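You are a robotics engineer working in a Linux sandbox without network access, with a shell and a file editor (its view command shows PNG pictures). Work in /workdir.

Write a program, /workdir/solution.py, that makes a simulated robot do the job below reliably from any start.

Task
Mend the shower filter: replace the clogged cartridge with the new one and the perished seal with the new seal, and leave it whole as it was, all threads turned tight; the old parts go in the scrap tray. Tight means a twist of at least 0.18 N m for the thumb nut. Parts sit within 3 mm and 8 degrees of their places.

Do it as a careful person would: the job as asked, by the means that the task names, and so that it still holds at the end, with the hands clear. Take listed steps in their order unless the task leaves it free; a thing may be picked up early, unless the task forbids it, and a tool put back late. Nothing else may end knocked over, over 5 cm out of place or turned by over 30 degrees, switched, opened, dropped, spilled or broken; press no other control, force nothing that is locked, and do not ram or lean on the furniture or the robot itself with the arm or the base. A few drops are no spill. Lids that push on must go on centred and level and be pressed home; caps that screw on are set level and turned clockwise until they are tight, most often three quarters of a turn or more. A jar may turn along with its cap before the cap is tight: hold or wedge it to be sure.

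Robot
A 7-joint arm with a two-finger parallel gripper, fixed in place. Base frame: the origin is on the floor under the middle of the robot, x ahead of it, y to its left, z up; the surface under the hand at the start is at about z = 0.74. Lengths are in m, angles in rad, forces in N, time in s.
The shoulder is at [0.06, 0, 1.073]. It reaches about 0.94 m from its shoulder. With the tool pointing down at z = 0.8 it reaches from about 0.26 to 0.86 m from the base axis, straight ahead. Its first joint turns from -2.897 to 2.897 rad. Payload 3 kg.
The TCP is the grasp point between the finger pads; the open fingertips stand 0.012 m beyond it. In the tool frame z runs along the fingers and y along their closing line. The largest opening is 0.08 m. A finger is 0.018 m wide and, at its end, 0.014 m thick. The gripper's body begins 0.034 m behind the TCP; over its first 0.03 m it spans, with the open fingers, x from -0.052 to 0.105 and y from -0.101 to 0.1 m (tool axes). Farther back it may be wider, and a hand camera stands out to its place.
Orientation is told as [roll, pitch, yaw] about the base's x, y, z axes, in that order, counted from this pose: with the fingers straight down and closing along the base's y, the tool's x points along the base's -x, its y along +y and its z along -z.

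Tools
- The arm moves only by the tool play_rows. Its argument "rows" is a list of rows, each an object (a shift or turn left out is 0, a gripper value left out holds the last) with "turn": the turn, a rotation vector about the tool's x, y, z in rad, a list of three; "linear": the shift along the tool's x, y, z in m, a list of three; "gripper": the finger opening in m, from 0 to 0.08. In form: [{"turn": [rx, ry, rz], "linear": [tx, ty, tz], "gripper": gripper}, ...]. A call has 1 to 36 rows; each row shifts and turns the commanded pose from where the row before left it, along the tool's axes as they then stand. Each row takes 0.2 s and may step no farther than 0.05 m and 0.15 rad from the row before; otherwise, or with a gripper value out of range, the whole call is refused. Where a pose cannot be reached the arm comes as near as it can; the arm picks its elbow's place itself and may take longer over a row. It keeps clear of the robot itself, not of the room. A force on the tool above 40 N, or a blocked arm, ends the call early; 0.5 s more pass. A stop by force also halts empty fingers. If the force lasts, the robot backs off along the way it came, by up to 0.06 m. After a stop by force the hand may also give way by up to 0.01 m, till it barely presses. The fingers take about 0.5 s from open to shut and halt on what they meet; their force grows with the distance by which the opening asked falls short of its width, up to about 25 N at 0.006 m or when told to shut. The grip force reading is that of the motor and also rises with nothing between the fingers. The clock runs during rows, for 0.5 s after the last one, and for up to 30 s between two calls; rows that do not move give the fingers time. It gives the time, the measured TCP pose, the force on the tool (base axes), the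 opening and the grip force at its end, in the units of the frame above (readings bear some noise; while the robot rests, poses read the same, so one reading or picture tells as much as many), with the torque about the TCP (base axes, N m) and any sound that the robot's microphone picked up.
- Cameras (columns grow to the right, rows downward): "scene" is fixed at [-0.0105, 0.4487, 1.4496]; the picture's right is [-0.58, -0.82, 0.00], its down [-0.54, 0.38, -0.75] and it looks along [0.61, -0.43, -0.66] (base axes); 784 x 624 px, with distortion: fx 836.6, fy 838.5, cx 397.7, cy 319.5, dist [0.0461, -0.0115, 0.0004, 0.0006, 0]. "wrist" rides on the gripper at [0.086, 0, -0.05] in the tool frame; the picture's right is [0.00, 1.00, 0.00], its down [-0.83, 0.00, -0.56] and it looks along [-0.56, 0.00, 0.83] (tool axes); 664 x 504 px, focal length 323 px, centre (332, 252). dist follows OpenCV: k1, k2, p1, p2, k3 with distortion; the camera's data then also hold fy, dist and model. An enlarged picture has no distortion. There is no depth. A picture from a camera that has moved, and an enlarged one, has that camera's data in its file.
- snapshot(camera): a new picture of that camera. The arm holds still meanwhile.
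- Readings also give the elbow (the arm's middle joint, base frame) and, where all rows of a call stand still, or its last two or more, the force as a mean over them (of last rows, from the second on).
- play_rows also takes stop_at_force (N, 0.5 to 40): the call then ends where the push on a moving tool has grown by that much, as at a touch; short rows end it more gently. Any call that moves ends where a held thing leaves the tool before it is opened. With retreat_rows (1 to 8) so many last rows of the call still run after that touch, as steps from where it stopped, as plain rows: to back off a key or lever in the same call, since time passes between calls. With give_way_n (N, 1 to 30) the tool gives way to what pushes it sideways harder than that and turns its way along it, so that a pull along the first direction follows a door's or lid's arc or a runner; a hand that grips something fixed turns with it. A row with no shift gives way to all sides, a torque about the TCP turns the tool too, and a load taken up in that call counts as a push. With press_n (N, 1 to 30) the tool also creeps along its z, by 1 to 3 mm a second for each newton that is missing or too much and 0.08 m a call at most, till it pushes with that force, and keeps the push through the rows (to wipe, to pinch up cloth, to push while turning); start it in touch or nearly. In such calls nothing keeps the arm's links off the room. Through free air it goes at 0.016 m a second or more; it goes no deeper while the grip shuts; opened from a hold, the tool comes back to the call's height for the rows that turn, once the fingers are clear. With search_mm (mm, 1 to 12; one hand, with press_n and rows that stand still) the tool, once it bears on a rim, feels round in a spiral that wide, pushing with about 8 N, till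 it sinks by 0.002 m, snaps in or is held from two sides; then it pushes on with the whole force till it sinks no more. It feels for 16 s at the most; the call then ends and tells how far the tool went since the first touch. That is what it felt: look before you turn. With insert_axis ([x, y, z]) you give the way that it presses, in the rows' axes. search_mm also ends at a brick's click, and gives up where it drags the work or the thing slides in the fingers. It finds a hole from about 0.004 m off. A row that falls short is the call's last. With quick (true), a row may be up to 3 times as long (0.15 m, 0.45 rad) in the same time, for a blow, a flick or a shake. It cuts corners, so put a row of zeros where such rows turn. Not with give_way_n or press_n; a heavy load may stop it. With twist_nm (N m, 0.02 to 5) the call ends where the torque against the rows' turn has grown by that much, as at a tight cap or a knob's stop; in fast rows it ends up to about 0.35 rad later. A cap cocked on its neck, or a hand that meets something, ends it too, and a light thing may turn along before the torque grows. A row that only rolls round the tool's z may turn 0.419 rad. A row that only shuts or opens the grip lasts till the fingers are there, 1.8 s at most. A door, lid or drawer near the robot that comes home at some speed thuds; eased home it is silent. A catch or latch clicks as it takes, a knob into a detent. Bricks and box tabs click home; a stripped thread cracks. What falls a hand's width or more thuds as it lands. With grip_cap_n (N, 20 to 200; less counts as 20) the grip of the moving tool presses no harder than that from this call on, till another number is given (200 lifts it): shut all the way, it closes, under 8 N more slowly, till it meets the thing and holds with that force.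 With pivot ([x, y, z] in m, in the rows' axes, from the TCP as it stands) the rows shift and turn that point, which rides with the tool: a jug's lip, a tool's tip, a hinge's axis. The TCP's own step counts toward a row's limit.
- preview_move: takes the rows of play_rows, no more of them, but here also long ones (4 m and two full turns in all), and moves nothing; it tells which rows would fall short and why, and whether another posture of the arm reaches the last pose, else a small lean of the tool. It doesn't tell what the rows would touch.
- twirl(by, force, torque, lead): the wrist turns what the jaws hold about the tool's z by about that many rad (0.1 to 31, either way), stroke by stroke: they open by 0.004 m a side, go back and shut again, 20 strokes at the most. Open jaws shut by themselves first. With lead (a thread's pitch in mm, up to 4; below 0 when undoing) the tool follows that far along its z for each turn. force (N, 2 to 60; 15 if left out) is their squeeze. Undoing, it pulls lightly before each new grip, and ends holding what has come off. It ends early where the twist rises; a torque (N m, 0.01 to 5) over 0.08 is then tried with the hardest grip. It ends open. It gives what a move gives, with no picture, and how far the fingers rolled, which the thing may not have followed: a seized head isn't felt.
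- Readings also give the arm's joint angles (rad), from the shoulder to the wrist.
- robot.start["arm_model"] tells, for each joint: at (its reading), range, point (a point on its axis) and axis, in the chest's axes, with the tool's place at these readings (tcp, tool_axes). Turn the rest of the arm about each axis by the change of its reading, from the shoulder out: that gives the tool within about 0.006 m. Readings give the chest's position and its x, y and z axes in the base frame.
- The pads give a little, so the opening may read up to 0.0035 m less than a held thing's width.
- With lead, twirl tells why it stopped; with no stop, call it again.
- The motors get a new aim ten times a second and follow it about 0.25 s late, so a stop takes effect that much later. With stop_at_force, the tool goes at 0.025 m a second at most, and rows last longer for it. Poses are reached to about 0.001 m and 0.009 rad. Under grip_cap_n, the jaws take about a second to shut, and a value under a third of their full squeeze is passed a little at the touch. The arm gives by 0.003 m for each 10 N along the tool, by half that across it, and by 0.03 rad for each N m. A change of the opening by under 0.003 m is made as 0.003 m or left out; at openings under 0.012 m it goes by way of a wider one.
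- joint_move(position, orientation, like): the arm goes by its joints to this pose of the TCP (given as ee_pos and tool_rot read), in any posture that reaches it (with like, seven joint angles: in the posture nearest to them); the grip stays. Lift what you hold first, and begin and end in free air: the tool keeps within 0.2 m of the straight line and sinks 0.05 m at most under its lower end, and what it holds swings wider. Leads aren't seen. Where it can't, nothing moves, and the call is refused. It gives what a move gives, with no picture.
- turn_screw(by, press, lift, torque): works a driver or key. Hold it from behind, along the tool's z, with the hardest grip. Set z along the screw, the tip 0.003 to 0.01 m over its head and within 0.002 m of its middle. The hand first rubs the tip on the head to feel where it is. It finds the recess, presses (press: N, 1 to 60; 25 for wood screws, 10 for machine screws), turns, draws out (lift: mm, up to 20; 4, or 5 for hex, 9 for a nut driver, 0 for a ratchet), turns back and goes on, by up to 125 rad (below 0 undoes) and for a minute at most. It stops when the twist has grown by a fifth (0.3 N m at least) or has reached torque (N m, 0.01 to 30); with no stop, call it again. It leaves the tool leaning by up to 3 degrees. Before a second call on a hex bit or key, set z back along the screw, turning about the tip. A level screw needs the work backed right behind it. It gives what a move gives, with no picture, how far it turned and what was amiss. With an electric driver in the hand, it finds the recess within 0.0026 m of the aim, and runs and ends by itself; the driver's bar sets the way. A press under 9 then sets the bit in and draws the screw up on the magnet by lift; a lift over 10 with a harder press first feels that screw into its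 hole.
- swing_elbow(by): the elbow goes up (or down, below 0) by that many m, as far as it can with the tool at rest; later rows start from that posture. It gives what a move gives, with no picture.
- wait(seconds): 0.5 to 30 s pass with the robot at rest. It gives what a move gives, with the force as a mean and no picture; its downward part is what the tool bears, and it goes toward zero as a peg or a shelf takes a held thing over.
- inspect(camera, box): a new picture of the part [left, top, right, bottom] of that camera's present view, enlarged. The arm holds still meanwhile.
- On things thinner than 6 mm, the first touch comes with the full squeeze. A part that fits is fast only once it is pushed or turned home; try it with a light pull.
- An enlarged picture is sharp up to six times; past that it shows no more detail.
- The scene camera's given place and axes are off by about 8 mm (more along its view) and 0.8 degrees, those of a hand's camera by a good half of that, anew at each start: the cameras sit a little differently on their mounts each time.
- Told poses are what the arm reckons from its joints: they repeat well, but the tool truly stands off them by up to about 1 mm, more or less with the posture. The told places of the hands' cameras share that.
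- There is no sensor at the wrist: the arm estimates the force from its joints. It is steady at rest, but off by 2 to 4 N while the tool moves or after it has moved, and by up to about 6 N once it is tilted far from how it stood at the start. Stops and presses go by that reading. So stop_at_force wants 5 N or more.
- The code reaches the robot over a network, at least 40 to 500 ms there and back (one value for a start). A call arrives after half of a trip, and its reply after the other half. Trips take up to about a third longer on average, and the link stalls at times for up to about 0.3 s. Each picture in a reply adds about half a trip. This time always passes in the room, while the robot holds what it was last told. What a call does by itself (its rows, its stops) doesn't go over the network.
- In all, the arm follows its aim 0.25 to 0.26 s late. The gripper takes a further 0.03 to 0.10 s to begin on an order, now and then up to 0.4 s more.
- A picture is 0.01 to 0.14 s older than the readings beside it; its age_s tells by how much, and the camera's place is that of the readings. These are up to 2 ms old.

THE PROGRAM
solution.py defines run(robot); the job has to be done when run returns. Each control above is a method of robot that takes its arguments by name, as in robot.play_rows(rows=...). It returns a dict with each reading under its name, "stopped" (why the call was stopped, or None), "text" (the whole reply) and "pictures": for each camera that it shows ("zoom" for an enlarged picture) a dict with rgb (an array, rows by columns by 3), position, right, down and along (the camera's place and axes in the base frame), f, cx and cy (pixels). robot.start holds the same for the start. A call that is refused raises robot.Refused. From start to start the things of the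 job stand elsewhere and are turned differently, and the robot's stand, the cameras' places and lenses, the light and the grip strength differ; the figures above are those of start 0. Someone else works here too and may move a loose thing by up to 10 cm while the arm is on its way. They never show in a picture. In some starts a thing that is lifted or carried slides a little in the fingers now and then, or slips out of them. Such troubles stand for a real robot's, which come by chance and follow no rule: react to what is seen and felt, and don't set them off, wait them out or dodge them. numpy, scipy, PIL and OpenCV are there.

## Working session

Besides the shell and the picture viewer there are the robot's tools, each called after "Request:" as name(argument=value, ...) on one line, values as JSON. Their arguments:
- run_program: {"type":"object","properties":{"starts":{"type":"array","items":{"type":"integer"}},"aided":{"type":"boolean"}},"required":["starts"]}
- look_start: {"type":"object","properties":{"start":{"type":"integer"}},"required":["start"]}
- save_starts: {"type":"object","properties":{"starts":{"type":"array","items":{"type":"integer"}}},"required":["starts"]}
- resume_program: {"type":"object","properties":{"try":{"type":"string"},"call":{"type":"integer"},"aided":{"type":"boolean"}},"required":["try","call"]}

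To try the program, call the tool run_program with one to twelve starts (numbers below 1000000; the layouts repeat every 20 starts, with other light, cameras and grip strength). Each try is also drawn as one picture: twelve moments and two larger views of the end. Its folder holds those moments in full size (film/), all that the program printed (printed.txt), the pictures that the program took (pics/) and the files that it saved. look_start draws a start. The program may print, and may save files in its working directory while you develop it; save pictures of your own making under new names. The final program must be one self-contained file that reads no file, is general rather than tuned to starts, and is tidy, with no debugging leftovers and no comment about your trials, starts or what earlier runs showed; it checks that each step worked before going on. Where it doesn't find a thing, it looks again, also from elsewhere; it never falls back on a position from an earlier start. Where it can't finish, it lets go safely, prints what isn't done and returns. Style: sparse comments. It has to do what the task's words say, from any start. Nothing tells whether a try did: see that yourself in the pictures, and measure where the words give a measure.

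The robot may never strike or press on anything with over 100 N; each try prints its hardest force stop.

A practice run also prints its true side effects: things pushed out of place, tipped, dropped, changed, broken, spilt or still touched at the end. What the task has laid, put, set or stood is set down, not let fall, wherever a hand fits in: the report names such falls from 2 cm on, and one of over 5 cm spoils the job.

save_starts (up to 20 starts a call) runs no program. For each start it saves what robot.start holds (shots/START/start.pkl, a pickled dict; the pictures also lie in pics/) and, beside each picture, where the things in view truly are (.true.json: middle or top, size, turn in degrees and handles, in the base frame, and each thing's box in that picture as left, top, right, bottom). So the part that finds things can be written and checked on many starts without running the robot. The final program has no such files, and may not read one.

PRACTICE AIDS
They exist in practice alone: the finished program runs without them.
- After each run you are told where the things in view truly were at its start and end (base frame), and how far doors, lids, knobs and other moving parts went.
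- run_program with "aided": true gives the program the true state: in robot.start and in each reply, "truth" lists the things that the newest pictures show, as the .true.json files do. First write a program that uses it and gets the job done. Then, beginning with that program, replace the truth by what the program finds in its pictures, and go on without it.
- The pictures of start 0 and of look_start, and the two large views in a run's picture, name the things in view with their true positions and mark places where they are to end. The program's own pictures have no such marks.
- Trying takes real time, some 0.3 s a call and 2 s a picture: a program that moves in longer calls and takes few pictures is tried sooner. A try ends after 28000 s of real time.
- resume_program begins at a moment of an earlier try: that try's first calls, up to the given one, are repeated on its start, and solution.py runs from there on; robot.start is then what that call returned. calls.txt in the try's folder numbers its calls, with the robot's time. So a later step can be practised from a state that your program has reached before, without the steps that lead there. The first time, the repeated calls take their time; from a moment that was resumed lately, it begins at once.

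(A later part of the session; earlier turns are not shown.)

```bash
cd /workdir; ls; ls runs src dev; wc -l src/*; cat src/a_vision.py
```

```text
dev
pics
runs
shots
solution.py
src
start0
dev:
all_scene.png
all_wrist.png
lib0.py
m.png
m2.png
mont.py
mount0.npy
show.py
t1.py
t2.py
t3.py
t4.py
t5.py
t6.py
tw.py
u.py
v1.py
v2.py

runs:
002_start0
003_start0
004_start0
005_start0
006_start0
007_start0
008_start0
009_start0
010_start0

src:
a_vision.py
b_arm.py
  463 src/a_vision.py
  269 src/b_arm.py
  732 total
"""Mends the shower filter: swaps its cartridge and seal, and screws it together again."""
from dataclasses import dataclass
from functools import cached_property

import cv2
import numpy as np
from scipy.optimize import least_squares
from scipy.spatial.transform import Rotation

MM = 1e-3
UP = np.array([0.0, 0.0, 1.0])
TOOL_DOWN = np.diag([-1.0, 1.0, -1.0])
TIP = 0.012
PALM = 0.034
PITCH = 1.25 * MM

# Heights above the table and sizes of the fixtures.
PLATE_TOP, PORT_TOP, BLOCK_TOP, ROD_TOP, WHOLE_MIDDLE = 0.010, 0.046, 0.089, 0.154, 0.103
TRAY_FLOOR, TRAY_RIM, SCRAP_RIM = 0.004, 0.011, 0.028
PLATE_SIZE, TRAY_SIZE, SCRAP_SIZE = (0.15, 0.10), (0.16, 0.11), (0.156, 0.116)

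NONE, BLUE, RED, WHITE, BROWN, GREY, HOLE, GLASS, WOOD, GREEN, METAL, DARK = range(12)


def unit(v):
    return v / np.maximum(np.linalg.norm(v, axis=-1, keepdims=True), 1e-12)


def turn(vector):
    return Rotation.from_rotvec(vector).as_matrix()


def at(xy, z):
    return np.array([xy[0], xy[1], z], float)


def heading(angle):
    return np.array([np.cos(angle), np.sin(angle), 0.0])


def angle_between(a, b):
    return float(np.arccos(np.clip(np.dot(a, b), -1, 1)))


def apart(a, b):
    return float(np.hypot(a[0] - b[0], a[1] - b[1]))


def frame(axis):
    x = unit(np.cross([0, 1, 0] if abs(axis[1]) < 0.9 else [1, 0, 0], axis))
    return np.column_stack([x, np.cross(axis, x), axis])


def sample(image, uv):
    uv = np.clip(uv, -9, 9999).astype(np.float32)
    return cv2.remap(image, uv[..., 0], uv[..., 1], cv2.INTER_LINEAR)


def disc(radius):
    return cv2.getStructuringElement(cv2.MORPH_ELLIPSE, (2 * int(radius) + 1,) * 2)


@dataclass
class Pose:
    centre: np.ndarray
    axis: np.ndarray
    score: float = 0.0

    @property
    def tilt(self):
        return angle_between(self.axis, UP)


class Shape:
    """A solid of revolution. Outline: (radius, height, colour up to the next point), in mm."""

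    def __init__(self, colour, outline, body=None, reversible=False):
        self.colour, self.body, self.reversible = colour, body, reversible
        points = np.array([p[:2] for p in outline]) * MM
        self.radius, self.height = points.max(axis=0)
        self.points = points - [0, self.height / 2]
        self.labels = [p[2] for p in outline]
        self.size = float(np.hypot(self.radius, self.height / 2))

    def half_height(self, axis):
        """How far the centre lies above the lowest point."""
        side = np.sqrt(max(0.0, 1 - axis[2] ** 2))
        return float(np.max(self.points[:, 0] * side - self.points[:, 1] * axis[2]))

    def cast(self, pose, origin, rays):
        """The colour that each ray meets first."""
        axes = frame(pose.axis)
        o, d = (origin - pose.centre) @ axes, rays @ axes
        dd, od = d[..., 0] ** 2 + d[..., 1] ** 2, o[0] * d[..., 0] + o[1] * d[..., 1]
        oo, dz = o[0] ** 2 + o[1] ** 2, d[..., 2]
        nearest, seen = np.full(dz.shape, np.inf), np.zeros(dz.shape, int)
        with np.errstate(all='ignore'):
            for (r0, z0), (r1, z1), label in zip(self.points, np.roll(self.points, -1, 0), self.labels):
                if z0 == z1:
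                    t = (z0 - o[2]) / dz
                    hits = [(t, (np.sqrt(oo + 2 * t * od + t * t * dd) - r0) / (r1 - r0))]
                else:
                    k = (r1 - r0) / (z1 - z0)
                    r = r0 + k * (o[2] - z0)
                    a, b = dd - (k * dz) ** 2, od - r * k * dz
                    root = np.sqrt(b * b - a * (oo - r * r))
                    hits = [(t, (o[2] + t * dz - z0) / (z1 - z0)) for t in ((-b - root) / a, (root - b) / a)]
                for t, share in hits:
                    first = (t > 0) & (t < nearest) & (share >= 0) & (share <= 1)
                    nearest[first], seen[first] = t[first], label
        return seen

    def edges(self, pose, view):
        """Points on the border of the shape's main colour, with their outward normals in the picture."""
        axes = frame(pose.axis)
        eye = (view.origin - pose.centre) @ axes
        points, tangents = [], []
        for (r0, z0), (r1, z1) in zip(self.points, np.roll(self.points, -1, 0)):
            if r0 < 10 * MM:
                continue
            a = np.linspace(0, 2 * np.pi, int(r0 / MM * 5), endpoint=False)
            points.append(np.column_stack([r0 * np.cos(a), r0 * np.sin(a), np.full(len(a), z0)]))
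            tangents.append(np.column_stack([-np.sin(a), np.cos(a), 0 * a]))
            if r0 == r1 and np.hypot(*eye[:2]) > r0:
                z = np.linspace(z0, z1, int(abs(z1 - z0) / MM) + 2)[1:-1]
                for side in (-1, 1):
                    a = np.arctan2(eye[1], eye[0]) + side * np.arccos(r0 / np.hypot(*eye[:2]))
                    points.append(r0 * heading(a) + np.outer(z, UP))
                    tangents.append(np.tile(UP, (len(z), 1)))
        points = np.vstack(points) @ axes.T + pose.centre
        uv, normals = view.normals(points, np.vstack(tangents) @ axes.T)
        a, b = (self.cast(pose, view.origin, view.rays(uv + s * normals)) for s in (-0.03, 0.03))
        keep = ((a == self.colour) != (b == self.colour)) & (a != HOLE) & (b != HOLE) & view.sees(uv)
        normals[b == self.colour] *= -1
        return points[keep], normals[keep]


def cartridge(pleats):
    return Shape(BLUE, [(6.7, 0, BLUE), (21.3, 0, BLUE), (22, 0.7, BLUE), (22, 3, BLUE), (20.5, 3, pleats),
                        (20.5, 33, BLUE), (22, 33, BLUE), (22, 35.3, BLUE), (21.3, 36, BLUE), (6.7, 36, HOLE),
                        (5.2, 34.5, HOLE), (5.2, 1.5, HOLE)], body=pleats, reversible=True)


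def seal(colour):
    return Shape(colour, [(6.2, 0, colour), (11.3, 0, colour), (12, 0.7, colour), (12, 8.3, colour),
                          (11.3, 9, colour), (6.2, 9, HOLE), (5.2, 8, HOLE), (5.2, 1, HOLE)], reversible=True)


NUT_OUTSIDE = [(15, 0, BLUE), (15.7, 0.7, BLUE), (15.7, 15.5, BLUE), (15.2, 16, BLUE), (15.2, 19, BLUE),
               (13.2, 21, BLUE), (0, 21, BLUE)]
COVER_OUTSIDE = [(26, 0, BLUE), (29, 0, BLUE), (29, 5, GLASS), (28.6, 5, GLASS), (28.6, 83, BLUE), (29, 83, BLUE),
                 (29, 85.3, BLUE), (28.3, 86, BLUE)]
COVER_INSIDE = [(5.2, 83, BLUE), (26, 83, GLASS), (26, 5, BLUE)]
NUT = Shape(BLUE, NUT_OUTSIDE + [(0, 16, HOLE), (4, 16, HOLE), (4, 1, HOLE), (5, 0, BLUE)])
COVER = Shape(BLUE, COVER_OUTSIDE + [(5.2, 86, HOLE)] + COVER_INSIDE)
WHOLE = Shape(BLUE, COVER_OUTSIDE + [(12, 86, HOLE), (12, 95, BLUE)] + [(r, z + 95, c) for r, z, c in NUT_OUTSIDE]
              + [(0, 83, BLUE)] + COVER_INSIDE)


@dataclass
class Rectangle:
    xy: np.ndarray
    yaw: float
    size: tuple

    def local(self, points):
        return (np.asarray(points)[..., :2] - self.xy) @ turn(self.yaw * UP)[:2, :2]

    def world(self, points):
        return np.asarray(points) @ turn(self.yaw * UP)[:2, :2].T + self.xy

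    def inset(self, points):
        """How far the points lie inside."""
        return np.min(np.array(self.size) / 2 - np.abs(self.local(points)), axis=-1)


def plate_edges(plate, table, view):
    """Points on the outline of the filter's base plate, with their outward normals in the picture."""
    points, tangents, outward = [], [], []
    for side in range(4):
        out, along = heading(plate.yaw + side * np.pi / 2), heading(plate.yaw + (side + 1) * np.pi / 2)
        reach, length = plate.size[side % 2] / 2 - 0.2 * MM, plate.size[1 - side % 2] / 2 - 8 * MM
        faces_camera = (view.origin[:2] - plate.xy) @ out[:2] > reach
        steps = np.linspace(-length, length, int(length / MM / 2))
        points.append(at(plate.xy, table + (0.0058 if faces_camera else PLATE_TOP)) + reach * out
                      + np.outer(steps, along))
        tangents.append(np.tile(along, (len(steps), 1)))
        outward.append(np.tile(out, (len(steps), 1)))
    points = np.vstack(points)
    uv, normals = view.normals(points, np.vstack(tangents))
    normals *= np.sign(np.sum((view.project(points + MM * np.vstack(outward)) - uv) * normals, 1))[:, None]
    hidden = WHOLE.cast(Pose(at(plate.xy, table + WHOLE_MIDDLE), UP), view.origin, view.rays(uv)) != NONE
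    keep = view.sees(uv) & ~hidden
    return points[keep], normals[keep]


class View:
    """A picture with its camera. `mount` corrects the told place: shift and turn in the camera's axes."""

    def __init__(self, picture, mount=np.zeros(6)):
        self.rgb = np.ascontiguousarray(picture['rgb'][..., :3]).astype(np.float32)
        axes = np.column_stack([picture[k] for k in ('right', 'down', 'along')])
        self.told = np.array(picture['position'], float), Rotation.from_matrix(axes).as_matrix()
        self.focal = np.array([picture['f'], picture.get('fy', picture['f'])], float)
        self.middle = np.array([picture['cx'], picture['cy']], float) - 0.5
        self.dist = np.array(picture.get('dist', np.zeros(5)), float)
        self.clear = np.zeros(self.rgb.shape[:2], np.float32)
        self.clear[2:-2, 2:-2] = 1
        self.maps = {}
        self.remount(mount)

    def remount(self, mount):
        position, axes = self.told
        self.origin, self.axes = position + axes @ mount[:3], axes @ turn(mount[3:])

    def distort(self, xy):
        k1, k2, p1, p2, k3 = self.dist
        x, y = xy[..., 0], xy[..., 1]
        rr = np.minimum(x * x + y * y, 2.0)
        gain = 1 + rr * (k1 + rr * (k2 + rr * k3))
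        return np.stack([x * gain + 2 * p1 * x * y + p2 * (rr + 2 * x * x),
                         y * gain + 2 * p2 * x * y + p1 * (rr + 2 * y * y)], -1)

    def project(self, points):
        c = (points - self.origin) @ self.axes
        xy = c[..., :2] / np.maximum(c[..., 2:], 1e-4)
        return (self.distort(xy) if self.dist.any() else xy) * self.focal + self.middle

    def rays(self, uv):
        xy = seen = (uv - self.middle) / self.focal
        for _ in range(6 if self.dist.any() else 0):
            xy = xy + seen - self.distort(xy)
        return np.concatenate([xy, np.ones(xy.shape[:-1] + (1,))], -1) @ self.axes.T

    def on_level(self, uv, z):
        rays = self.rays(np.asarray(uv, float))
        return self.origin + rays * (z - self.origin[2]) / np.minimum(rays[..., 2:], -1e-3)

    def scale(self, point):
        """Pixels per metre at a point."""
        return self.focal[0] / max((point - self.origin) @ self.axes[:, 2], 0.02)

    def normals(self, points, tangents):
        uv = self.project(points)
        along = unit(self.project(points + 1e-5 * tangents) - uv)
        return uv, along[:, ::-1] * [1, -1]

    def sees(self, uv):
        return sample(self.clear, np.reshape(uv, (-1, 1, 2)))[:, 0] > 0.99

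    def hide(self, points):
        hull = cv2.convexHull(np.clip(self.project(points), -2e4, 2e4).astype(np.int32))
        cv2.fillConvexPoly(self.clear, hull, 0)

    @cached_property
    def hsv(self):
        return cv2.split(cv2.cvtColor(cv2.GaussianBlur(self.rgb, (0, 0), 0.7), cv2.COLOR_RGB2HSV))

    @cached_property
    def light(self):
        """The brightness of the table top."""
        hue, sat, val = self.hsv
        wood = (hue > 18) & (hue < 52) & (sat > 0.2) & (sat < 0.65) & (val > 90)
        return float(np.median(val[wood])) if wood.mean() > 0.03 else 190.0

    def mask(self, colour):
        if colour not in self.maps:
            hue, sat, val = self.hsv
            shade = val / self.light
            tests = {
                BLUE: lambda: (hue > 200) & (hue < 250) & (sat > 0.36) & (sat * val > 30),
                RED: lambda: ((hue < 14) | (hue > 340)) & (sat > 0.5) & (sat * val > 25),
                GREEN: lambda: (hue > 80) & (hue < 165) & (sat > 0.3),
                WOOD: lambda: (hue > 18) & (hue < 52) & (sat > 0.2) & (sat < 0.72) & (shade > 0.5),
                BROWN: lambda: ((hue < 32) | (hue > 330)) & (sat > 0.4) & (shade < 0.65),
                WHITE: lambda: (sat < 0.33) & (shade > 0.2),
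                GREY: lambda: (sat < 0.24) & (shade > 0.25) & (shade < 1.0) & ((hue < 190) | (sat < 0.1)),
                METAL: lambda: (sat < 0.2) & (shade > 0.42),
                DARK: lambda: (sat < 0.4) & (shade < 0.65) & ((hue > 170) | (sat < 0.15)),
            }
            self.maps[colour] = tests[colour]().astype(np.float32)
        return self.maps[colour]

    def contrast(self, colour):
        """An image that is brighter inside things of this colour than around them."""
        if colour == GREY:
            return 100 * cv2.GaussianBlur(self.mask(GREY), (0, 0), 1)
        return self.rgb @ np.array({BLUE: (-1, 0, 1), RED: (1, -1.6, 0.3)}[colour], np.float32)

    def match(self, image, points, normals, reach):
        """For each point, the nearby place along its normal where the image falls most steeply."""
        uv = self.project(points)
        steps = np.arange(-int(reach) - 2, int(reach) + 2.1, 0.5)
        line = uv[:, None] + steps[:, None] * normals[:, None]
        profile = sum(sample(image, line + s * normals[:, None, ::-1] * [1, -1]) for s in (-1, 0, 1)) / 3
        fall = profile[:, :-4] + profile[:, 1:-3] - profile[:, 3:-1] - profile[:, 4:]
        steps = steps[2:-2]
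        best = np.argmax(fall * (1 - 0.5 * (steps / (reach + 1)) ** 2), axis=1)
        inner, rows = np.clip(best, 1, len(steps) - 2), np.arange(len(uv))
        a, b, c = (fall[rows, inner + i] for i in (-1, 0, 1))
        offset = steps[inner] + 0.5 * np.clip(0.5 * (c - a) / np.maximum(2 * b - a - c, 1e-3), -1, 1)
        found = uv + offset[:, None] * normals
        return found, (b > 16) & (best == inner) & self.sees(found)


def solve(residuals, guess, prior):
    """Robust least squares over changes whose expected sizes are `prior`."""
    def cost(x):
        r = residuals(x * prior)
        return np.concatenate([np.sign(r) * np.sqrt(np.log1p(r * r)), x])
    return least_squares(cost, guess / prior, max_nfev=12).x * prior


class Matches:
    """Model points paired with the edges that a view shows near them."""

    def __init__(self, view, colour, points, normals, centre, reach):
        scale = view.scale(centre)
        self.view, self.total = view, len(points)
        self.noise = max(0.6, 0.15 * MM * scale, 0.3 * reach * scale)
        uv, good = np.zeros((0, 2)), np.zeros(0, bool)
        if self.total:
            uv, good = view.match(view.contrast(colour), points, normals, max(2, reach * scale))
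        self.points, self.normals, self.uv = points[good], normals[good], uv[good]

    def errors(self, points):
        return np.sum((self.view.project(points) - self.uv) * self.normals, 1) / self.noise


NARROWING = (1, 0.6, 0.35, 0.2, 0.15)


def fit_shape(shape, start, views, slack, axes=np.eye(3), reach=0.004):
    """Fits a shape to its edges. `slack`: how far it may shift along, and turn about, each of the axes."""
    prior, change = np.maximum(slack, 1e-9), np.zeros(6)

    def moved(x):
        return start.centre + axes @ x[:3], turn(axes @ x[3:])

    for share in NARROWING:
        centre, spin = moved(change)
        pose = Pose(centre, spin @ start.axis)
        found = [Matches(v, shape.colour, *shape.edges(pose, v), centre, share * reach) for v in views]
        if sum(len(m.points) for m in found) < 12:
            return Pose(start.centre, start.axis)
        offsets = [(m.points - centre) @ spin for m in found]

        def residuals(x):
            c, s = moved(x)
            return np.concatenate([m.errors(p @ s.T + c) for m, p in zip(found, offsets)])
        change = solve(residuals, change, prior)
    centre, spin = moved(change)
    return Pose(centre, spin @ start.axis, np.sum(np.abs(residuals(change)) < 2) / sum(m.total for m in found))


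def fit_plate(plate, table, view, reach=0.005):
    """The plate fitted to its edges, and the share of its outline that agrees."""
    for share in NARROWING:
        centre = at(plate.xy, table)
        found = Matches(view, BLUE, *plate_edges(plate, table, view), centre, share * reach)
        if len(found.points) < 30:
            return plate, 0.0

        def residuals(x):
            return found.errors((found.points - centre) @ turn(x[2] * UP).T + centre + at(x, 0))
        change = solve(residuals, np.zeros(3), np.array([0.01, 0.01, 0.1]))
        plate = Rectangle(plate.xy + change[:2], plate.yaw + change[2], plate.size)
    return plate, np.sum(np.abs(residuals(change)) < 2) / found.total


def calibrate(views, plate, table):
    """Fits the hand camera's mount together with the whole filter, which all the views show."""
    prior, x = np.array([0.004] * 3 + [0.008] * 3 + [0.02, 0.02, 0.004, 0.1]), np.zeros(10)

    def state(x):
        for view in views:
            view.remount(x[:6])
        return Rectangle(plate.xy + x[6:8], plate.yaw + x[9], plate.size), table + x[8]

    for reach in (0.012, 0.009, 0.006, 0.004, 0.002, 0.001, 0.001):
        now, level = state(x)
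        foot, whole = at(now.xy, level), Pose(at(now.xy, level + WHOLE_MIDDLE), UP)
        found = [Matches(v, BLUE, *WHOLE.edges(whole, v), whole.centre, reach) for v in views]
        found += [Matches(v, BLUE, *plate_edges(now, level, v), foot, reach) for v in views]

        def residuals(x):
            new, height = state(x)
            spin = turn((new.yaw - now.yaw) * UP)
            return np.concatenate([m.errors((m.points - foot) @ spin.T + at(new.xy, height)) for m in found])
        x = solve(residuals, x, prior)
    return x[:6], *state(x), np.sum(np.abs(residuals(x)) < 2) / max(1, sum(m.total for m in found))


def slide_shape(shape, pose, view, reach):
    """Slides a shape over its level to where the view's colours agree with it best."""
    scale = view.scale(pose.centre)
    step = max(shape.size * scale / 22, 0.5)
    inner, extra = 34, int(min(reach * scale / step, 150))
    line = step * np.arange(-inner - extra, inner + extra + 1)
    middle = view.project(pose.centre)
    grid = middle + np.stack(np.meshgrid(line, line), -1)
    labels = shape.cast(pose, view.origin, view.rays(grid[extra:len(line) - extra, extra:len(line) - extra]))
    clear = sample(view.clear, grid)

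    def share(image, region):
        region = region.astype(np.float32)
        seen = cv2.matchTemplate(clear, region, cv2.TM_CCORR)
        total = cv2.matchTemplate(sample(image, grid) * clear, region, cv2.TM_CCORR)
        return total / np.maximum(seen, 0.6 * region.sum() + 1e-3)

    main = (labels == shape.colour).astype(np.uint8)
    halo = (cv2.dilate(main, disc(5)) > cv2.dilate(main, disc(1))) & (labels != HOLE)
    score = share(view.mask(shape.colour), main) - share(view.mask(shape.colour), halo)
    if shape.body and np.sum(labels == shape.body) > 40:
        score -= 0.5 * (1 - share(view.mask(shape.body), labels == shape.body))
    row, column = np.unravel_index(np.argmax(score), score.shape)
    centre = view.on_level(middle + step * (np.array([column, row]) - extra), pose.centre[2])
    return Pose(centre, pose.axis, float(score[row, column]))


def blobs(view, colour, z, least=25e-6):
    """Where patches of a colour would be if they lay at the given height."""
    _, _, stats, middles = cv2.connectedComponentsWithStats((view.mask(colour) * view.clear).astype(np.uint8))
    places = view.on_level(middles[1:], z)
    return [p for p, area in zip(places, stats[1:, cv2.CC_STAT_AREA]) if area > max(8, least * view.scale(p) ** 2)]


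def hole_contrast(shape, pose, view):
    """How much darker the middle of the end that faces the camera is than the ring around it."""
    end = pose.axis * np.sign((view.origin - pose.centre) @ pose.axis)
    a = np.linspace(0, 2 * np.pi, 24, endpoint=False)
    ring = np.column_stack([np.cos(a), np.sin(a), 0 * a]) @ frame(end).T
    middle, around = (np.median(sample(view.hsv[2], view.project(pose.centre + end * shape.height / 2 + r * ring)[None]))
                      for r in (2.5 * MM, 9 * MM))
    return float(1 - middle / max(around, 1))


def find_rectangle(views, size, z, colours, near, reach):
    """The best rectangle of these colours, with wood around it, at a height and near a place."""
    step, border = 0.0025, 0.018
    inner = int((np.hypot(*size) / 2 + border) / step) + 2
    extra = int(reach / step)
    line = step * np.arange(-inner - extra, inner + extra + 1)
    grid = np.stack(np.meshgrid(line, line), -1)
    points = np.dstack([grid + near[:2], np.full(grid.shape[:2], z)])
    seen = inside = wood = 0
    for view in views:
        uv = view.project(points)
        seen = seen + sample(view.clear, uv)
        inside = inside + sample(np.max([view.mask(c) for c in colours], axis=0) * view.clear, uv)
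        wood = wood + sample(view.mask(WOOD) * view.clear, uv)
    inside, wood = inside / np.maximum(seen, 1), wood / np.maximum(seen, 1)
    best = -1, None
    for yaw in np.radians(np.arange(0, 180, 3)):
        inset = Rectangle(np.zeros(2), yaw, size).inset(grid[extra:len(line) - extra, extra:len(line) - extra])
        body, halo = inset > 0, (inset <= 0) & (inset > -border)
        edge = body & (inset < border)
        kernel = (0.5 * body / body.sum() + 0.5 * edge / edge.sum() - halo / halo.sum()).astype(np.float32)
        score = cv2.matchTemplate(inside - 0.5 * wood, kernel, cv2.TM_CCORR) / 1.5
        row, column = np.unravel_index(np.argmax(score), score.shape)
        if score[row, column] > best[0]:
            best = score[row, column], Rectangle(near[:2] + step * (np.array([column, row]) - extra), yaw, size)
    return best[1], float(best[0])
```

```bash
cd /workdir; cat src/b_arm.py; cat dev/u.py
```

```text
class Trouble(Exception):
    """A step cannot be done."""


class Dropped(Exception):
    """The part has left the fingers."""


def azimuth(point):
    return float(np.arctan2(point[1], point[0]))


def tool(yaw, lean=(0.0, 0.0)):
    return turn(yaw * UP) @ TOOL_DOWN @ turn([lean[0], lean[1], 0.0])


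def yaw_and_lean(rot, position):
    """Inverse of `tool`, with the yaw on the branch that the last joint reaches."""
    z = rot[:, 2]
    swing = turn(unit(np.cross(-UP, z)) * angle_between(-UP, z))
    level = swing.T @ rot
    middle = azimuth(position) + 0.78
    yaw = middle + (np.arctan2(-level[1, 0], -level[0, 0]) - middle + np.pi) % (2 * np.pi) - np.pi
    return yaw, Rotation.from_matrix(level.T @ rot).as_rotvec()[:2]


def stretch(position, rot):
    """The share of its length that the arm needs for a pose."""
    wrist = position - 0.207 * rot[:, 2] - [0.06, 0.0, 1.073]
    wrist -= 0.088 * unit(wrist - (wrist @ rot[:, 2]) * rot[:, 2])
    return float(np.linalg.norm(wrist)) / 0.719


def reachable(position, rot):
    return (stretch(position, rot) < 0.993 and np.hypot(*position[:2]) > 0.3
            and -1.75 < yaw_and_lean(rot, position)[0] - azimuth(position) < 3.3)


def box(x, y, z, spacing=0.008):
    axes = [np.linspace(a, b, int((b - a) / spacing) + 2 if b > a else 1) for a, b in (x, y, z)]
    return np.stack(np.meshgrid(*axes), -1).reshape(-1, 3)


def finger(opening, side):
    inner = opening / 2
    points = np.vstack([box((-0.009, 0.009), (inner, inner + thick), (z, z), 0.005)
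                        for z, thick in ((TIP, 0.014), (-0.005, 0.015), (-0.02, 0.022), (-PALM, 0.028))])
    return points * [1, side, 1]


HAND_BODY = np.vstack([box((-0.052, 0.045), (-0.101, 0.101), (-PALM, -PALM)),
                       box((0.045, 0.108), (-0.03, 0.03), (-PALM, -PALM)),
                       box((-0.052, -0.052), (-0.101, 0.101), (-0.11, -PALM), 0.02),
                       box((0.12, 0.12), (-0.03, 0.03), (-0.09, -0.05), 0.015),
                       box((-0.065, 0.065), (-0.065, 0.065), (-0.3, -0.12), 0.03)])


def hand_points(opening):
    return np.vstack([finger(opening, 1), finger(opening, -1), HAND_BODY])


class Arm:
    """Moves by absolute poses. Rows are relative to the commanded pose, of which `aim` keeps track."""

    def __init__(self, robot):
        self.robot = robot
        self.loaded = False
        self.read(robot.start)
        self.resync()

    def read(self, reply):
        self.reply = reply
        self.position = np.array(reply['ee_pos'], float)
        self.rot = Rotation.from_euler('xyz', reply['tool_rot']).as_matrix() @ TOOL_DOWN
        self.opening = reply['opening']

    def resync(self):
        self.aim, self.aim_rot, self.checks = self.position.copy(), self.rot.copy(), 0

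    @property
    def yaw(self):
        return yaw_and_lean(self.aim_rot, self.aim)[0]

    def play(self, rows, **options):
        """Plays rows; tells whether a touch or a twist ended them."""
        self.read(self.robot.play_rows(rows=rows, **options))
        stopped = self.reply['stopped']
        if stopped or 'press_n' in options:
            self.resync()
        if self.loaded and (self.opening < 0.005 or 'left the tool' in (stopped or '')):
            self.loaded = False
            raise Dropped()
        return bool(stopped)

    def rows_through(self, path, speed, eased):
        """Rows along a path of (x, y, z, yaw, lean x, lean y), from the present aim on."""
        yaw, lean = yaw_and_lean(self.aim_rot, self.aim)
        path = np.vstack([np.r_[self.aim, yaw, lean], path])
        steps = np.diff(path, axis=0)
        rate = min(0.135, 0.05 + 0.7 * speed)
        length = np.maximum(np.linalg.norm(steps[:, :3], axis=1) / (0.2 * speed),
                            (np.abs(steps[:, 3]) + np.linalg.norm(steps[:, 4:], axis=1)) / rate)
        length = np.r_[0, np.cumsum(length + 1e-9)]
        ramp = min(3, int(length[-1] / 2) + 1) if eased else 0
        count = int(np.ceil(length[-1])) + ramp
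        pace = np.minimum(np.minimum(np.arange(count), np.arange(count)[::-1]) + 1, ramp + 1)
        marks = np.r_[0, np.cumsum(pace)] * length[-1] / pace.sum()
        poses = np.column_stack([np.interp(marks, length, column) for column in path.T])
        rots = [tool(p[3], p[4:]) for p in poses]
        rows = [{'linear': (a.T @ d).tolist(), 'turn': Rotation.from_matrix(a.T @ b).as_rotvec().tolist()}
                for a, b, d in zip(rots, rots[1:], np.diff(poses[:, :3], axis=0))]
        return rows, poses[-1, :3], rots[-1]

    def follow(self, path, speed, touch=None, opening=None):
        """Follows a path; tells whether something stopped it."""
        rows, end, end_rot = self.rows_through(path, speed, eased=not touch)
        if opening is not None:
            rows[0]['gripper'] = float(opening)
        moves = np.linalg.norm(end - self.aim) > 3 * MM
        for first in range(0, len(rows), 36):
            if self.play(rows[first:first + 36], **({'stop_at_force': touch} if touch else {})):
                return True
            if 'out of reach' in self.reply['text']:
                self.resync()
                raise Trouble('a pose is out of reach')
        self.aim, self.aim_rot = end, end_rot
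        if moves:
            self.checks += 1
            gain = 1 if np.linalg.norm(self.position - end) > 2 * MM else 1 / min(self.checks + 0.3, 3)
            self.aim = end + gain * (self.position - end)
            self.aim_rot = end_rot @ turn(gain * Rotation.from_matrix(end_rot.T @ self.rot).as_rotvec())
        return False

    def move(self, position, rot=None, speed=0.08, touch=None, opening=None):
        yaw, lean = yaw_and_lean(self.aim_rot if rot is None else rot, position)
        return self.follow([np.r_[position, yaw, lean]], speed, touch, opening)

    def feel(self, position, rot=None, force=6.0, speed=0.02):
        """Goes slowly to a place; tells whether it met something. A touch counts once it repeats."""
        way = unit(position - self.aim)
        last = None
        for _ in range(8):
            if not self.move(position, rot, speed, touch=force):
                return False
            if last is not None and np.linalg.norm(self.position - last) < 1.2 * MM:
                break
            last = self.position
            self.move(self.aim - 1.5 * MM * way, speed=0.02)
        return True

    def grip(self, opening):
        self.loaded = False
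        self.play([{'gripper': float(opening)}, {}])
        self.checks = 0

    def spin(self, angle, rise=0.0, rate=0.4, **options):
        """Turns about the tool's axis, anticlockwise from above, while rising."""
        count = int(np.ceil(abs(angle) / rate))
        self.aim = self.aim - rise * self.aim_rot[:, 2]
        self.aim_rot = self.aim_rot @ turn(-angle * UP)
        return self.play([{'turn': [0, 0, -angle / count], 'linear': [0, 0, -rise / count]}] * count, **options)

    def twist(self):
        """The torque that resists a clockwise turn."""
        return self.reply['ft_torque'][2]


class Bench:
    """A map of the table: free wood, and the heights of what stands on it."""

    CELL, CORNER, CELLS = 0.0025, np.array([0.05, -0.75]), (480, 680)

    def __init__(self):
        self.xy = np.stack(np.meshgrid(*(np.arange(n) for n in self.CELLS), indexing='ij'), -1) * self.CELL + self.CORNER
        self.level = 0.74
        self.plate = self.tray = self.scrap = None
        self.top = np.ones(self.CELLS, bool)
        self.clutter = np.zeros(self.CELLS, np.float32)

    def read(self, image, points):
        cell = np.clip(np.rint((np.asarray(points)[..., :2] - self.CORNER) / self.CELL).astype(int), 0,
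                       np.array(self.CELLS) - 1)
        return image[cell[..., 0], cell[..., 1]]

    def distance(self, region):
        """For each cell of a region, how far its border is."""
        return cv2.distanceTransform(region.astype(np.uint8), cv2.DIST_L2, 5) * self.CELL

    def survey(self, views):
        points = np.dstack([self.xy, np.full(self.CELLS, self.level)])
        wood, bright = np.zeros(self.CELLS, bool), np.zeros(self.CELLS, bool)
        for view in views:
            uv = view.project(points)
            wood |= sample(view.mask(WOOD) * view.clear, uv) > 0.9
            bright |= sample(view.hsv[2] * view.clear, uv) > 0.6 * view.light
        for rectangle in (self.plate, self.tray, self.scrap):
            wood |= rectangle.inset(self.xy) > -0.025
        wood = cv2.morphologyEx(wood.astype(np.uint8), cv2.MORPH_CLOSE, disc(2))
        _, labels = cv2.connectedComponents(cv2.morphologyEx(wood, cv2.MORPH_OPEN, disc(6)))
        self.top = labels == self.read(labels, self.plate.xy)
        unknown = cv2.morphologyEx((bright & ~self.top).astype(np.uint8), cv2.MORPH_OPEN, disc(5)) > 0
        self.clutter = (unknown * np.minimum(0.03 + 2.5 * self.distance(~self.top), 0.27)).astype(np.float32)

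    def ground(self, xy):
        if self.plate.inset(xy) > 0:
            return self.level + PLATE_TOP
        trays = [r for r in (self.tray, self.scrap) if r is not None]
        return self.level + (TRAY_FLOOR if any(r.inset(xy) > 0 for r in trays) else 0.0)

    def heights(self, things):
        """Heights above the floor of the fixtures and of the given (shape, pose) pairs."""
        image = self.clutter.copy()

        def add(region, height):
            image[region] = np.maximum(image[region], height)

        for tray, rim in ((self.tray, TRAY_RIM), (self.scrap, SCRAP_RIM)):
            if tray is not None:
                inset = tray.inset(self.xy)
                add(inset > 0, TRAY_FLOOR)
                add((inset > -0.003) & (inset < 0.007), rim)
        local = self.plate.local(self.xy)
        radius = np.linalg.norm(local, axis=-1)
        add(self.plate.inset(self.xy) > 0, PLATE_TOP)
        add((radius < 0.034) | (np.abs(local) < [0.062, 0.014]).all(-1), PORT_TOP)
        add(radius < 0.024, BLOCK_TOP)
        add(radius < 0.008, ROD_TOP)
        for shape, pose in things:
            outline = (shape_points(shape, pose)[:, :2] - self.CORNER) / self.CELL
            hull = cv2.convexHull(np.rint(outline[:, ::-1]).astype(np.int32))
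            region = cv2.fillConvexPoly(np.zeros(self.CELLS, np.uint8), hull, 1) > 0
            add(region, pose.centre[2] + shape.half_height(-pose.axis) - self.level)
        return image + np.float32(self.level)


def shape_points(shape, pose):
    a = np.linspace(0, 2 * np.pi, 20, endpoint=False)
    ring = shape.radius * np.column_stack([np.cos(a), np.sin(a), 0 * a])
    points = np.vstack([ring + z * shape.height * UP for z in (-0.5, 0, 0.5)]
                       + [0.5 * ring + z * shape.height * UP for z in (-0.5, 0.5)])
    return points @ frame(pose.axis).T + pose.centre


class Room:
    """Tells how much room the hand has among the things on the table."""

    MARGINS = (0, 1, 2, 3, 5, 8)

    def __init__(self, bench, things):
        self.bench = bench
        heights = bench.heights(things)
        self.grown = [cv2.dilate(heights, disc(m)) for m in self.MARGINS]

    def margin(self, points, position, rot):
        """The sideways gap around these tool points, up to 0.02 m; negative if they meet something."""
        points = points @ rot.T + position
        gap = -0.01
        for cells, heights in zip(self.MARGINS, self.grown):
            if np.any(points[:, 2] < self.bench.read(heights, points) + 0.3 * MM):
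                break
            gap = cells * self.bench.CELL
        return gap

    def lowest(self, points, xy, rot):
        """The tool's height at which these points just clear what is under and near them."""
        points = points @ rot.T + at(xy, 0)
        return float(np.max(self.bench.read(self.grown[-1], points) - points[:, 2]))
import sys,json,glob,time; sys.path.insert(0,'/workdir/src')
import numpy as np, cv2
np.set_printoptions(precision=4,suppress=True,linewidth=160)
def load(f):
    d=json.load(open(f[:-4]+'.json')); d['rgb']=cv2.imread(f)[...,::-1]; return d
def pic(run,n):
    return load(glob.glob(f'/workdir/runs/{run:03d}_*/pics/{n:03d}_*.png')[0])
def draw(view,items,k=2,size=None,out=560):
    im=cv2.resize(view.rgb[...,::-1].astype(np.uint8),None,fx=k,fy=k,interpolation=cv2.INTER_CUBIC); al=[]
    for sh,po in items:
        p,n=sh.edges(po,view); uv=view.project(p); al.append(uv)
        for u in (uv+.5)*k-.5: cv2.circle(im,(int(round(u[0])),int(round(u[1]))),1,(0,255,255),-1)
    al=np.vstack(al) if len(al) and sum(map(len,al)) else np.array([[0,0],view.rgb.shape[1::-1]])
    c=(al.min(0)+al.max(0))/2*k; r=(size or np.ptp(al,axis=0).max()*0.6)*k
    M=np.array([[out/2/r,0,-(c[0]-r)*out/2/r],[0,out/2/r,-(c[1]-r)*out/2/r]])
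    return cv2.warpAffine(im,M,(out,out),flags=cv2.INTER_LINEAR)
def grid(ims,cols,f='/workdir/dev/m.png'):
    ims=list(ims)
    while len(ims)%cols: ims.append(ims[0]*0)
    cv2.imwrite(f,np.vstack([np.hstack(ims[i:i+cols]) for i in range(0,len(ims),cols)]))
```

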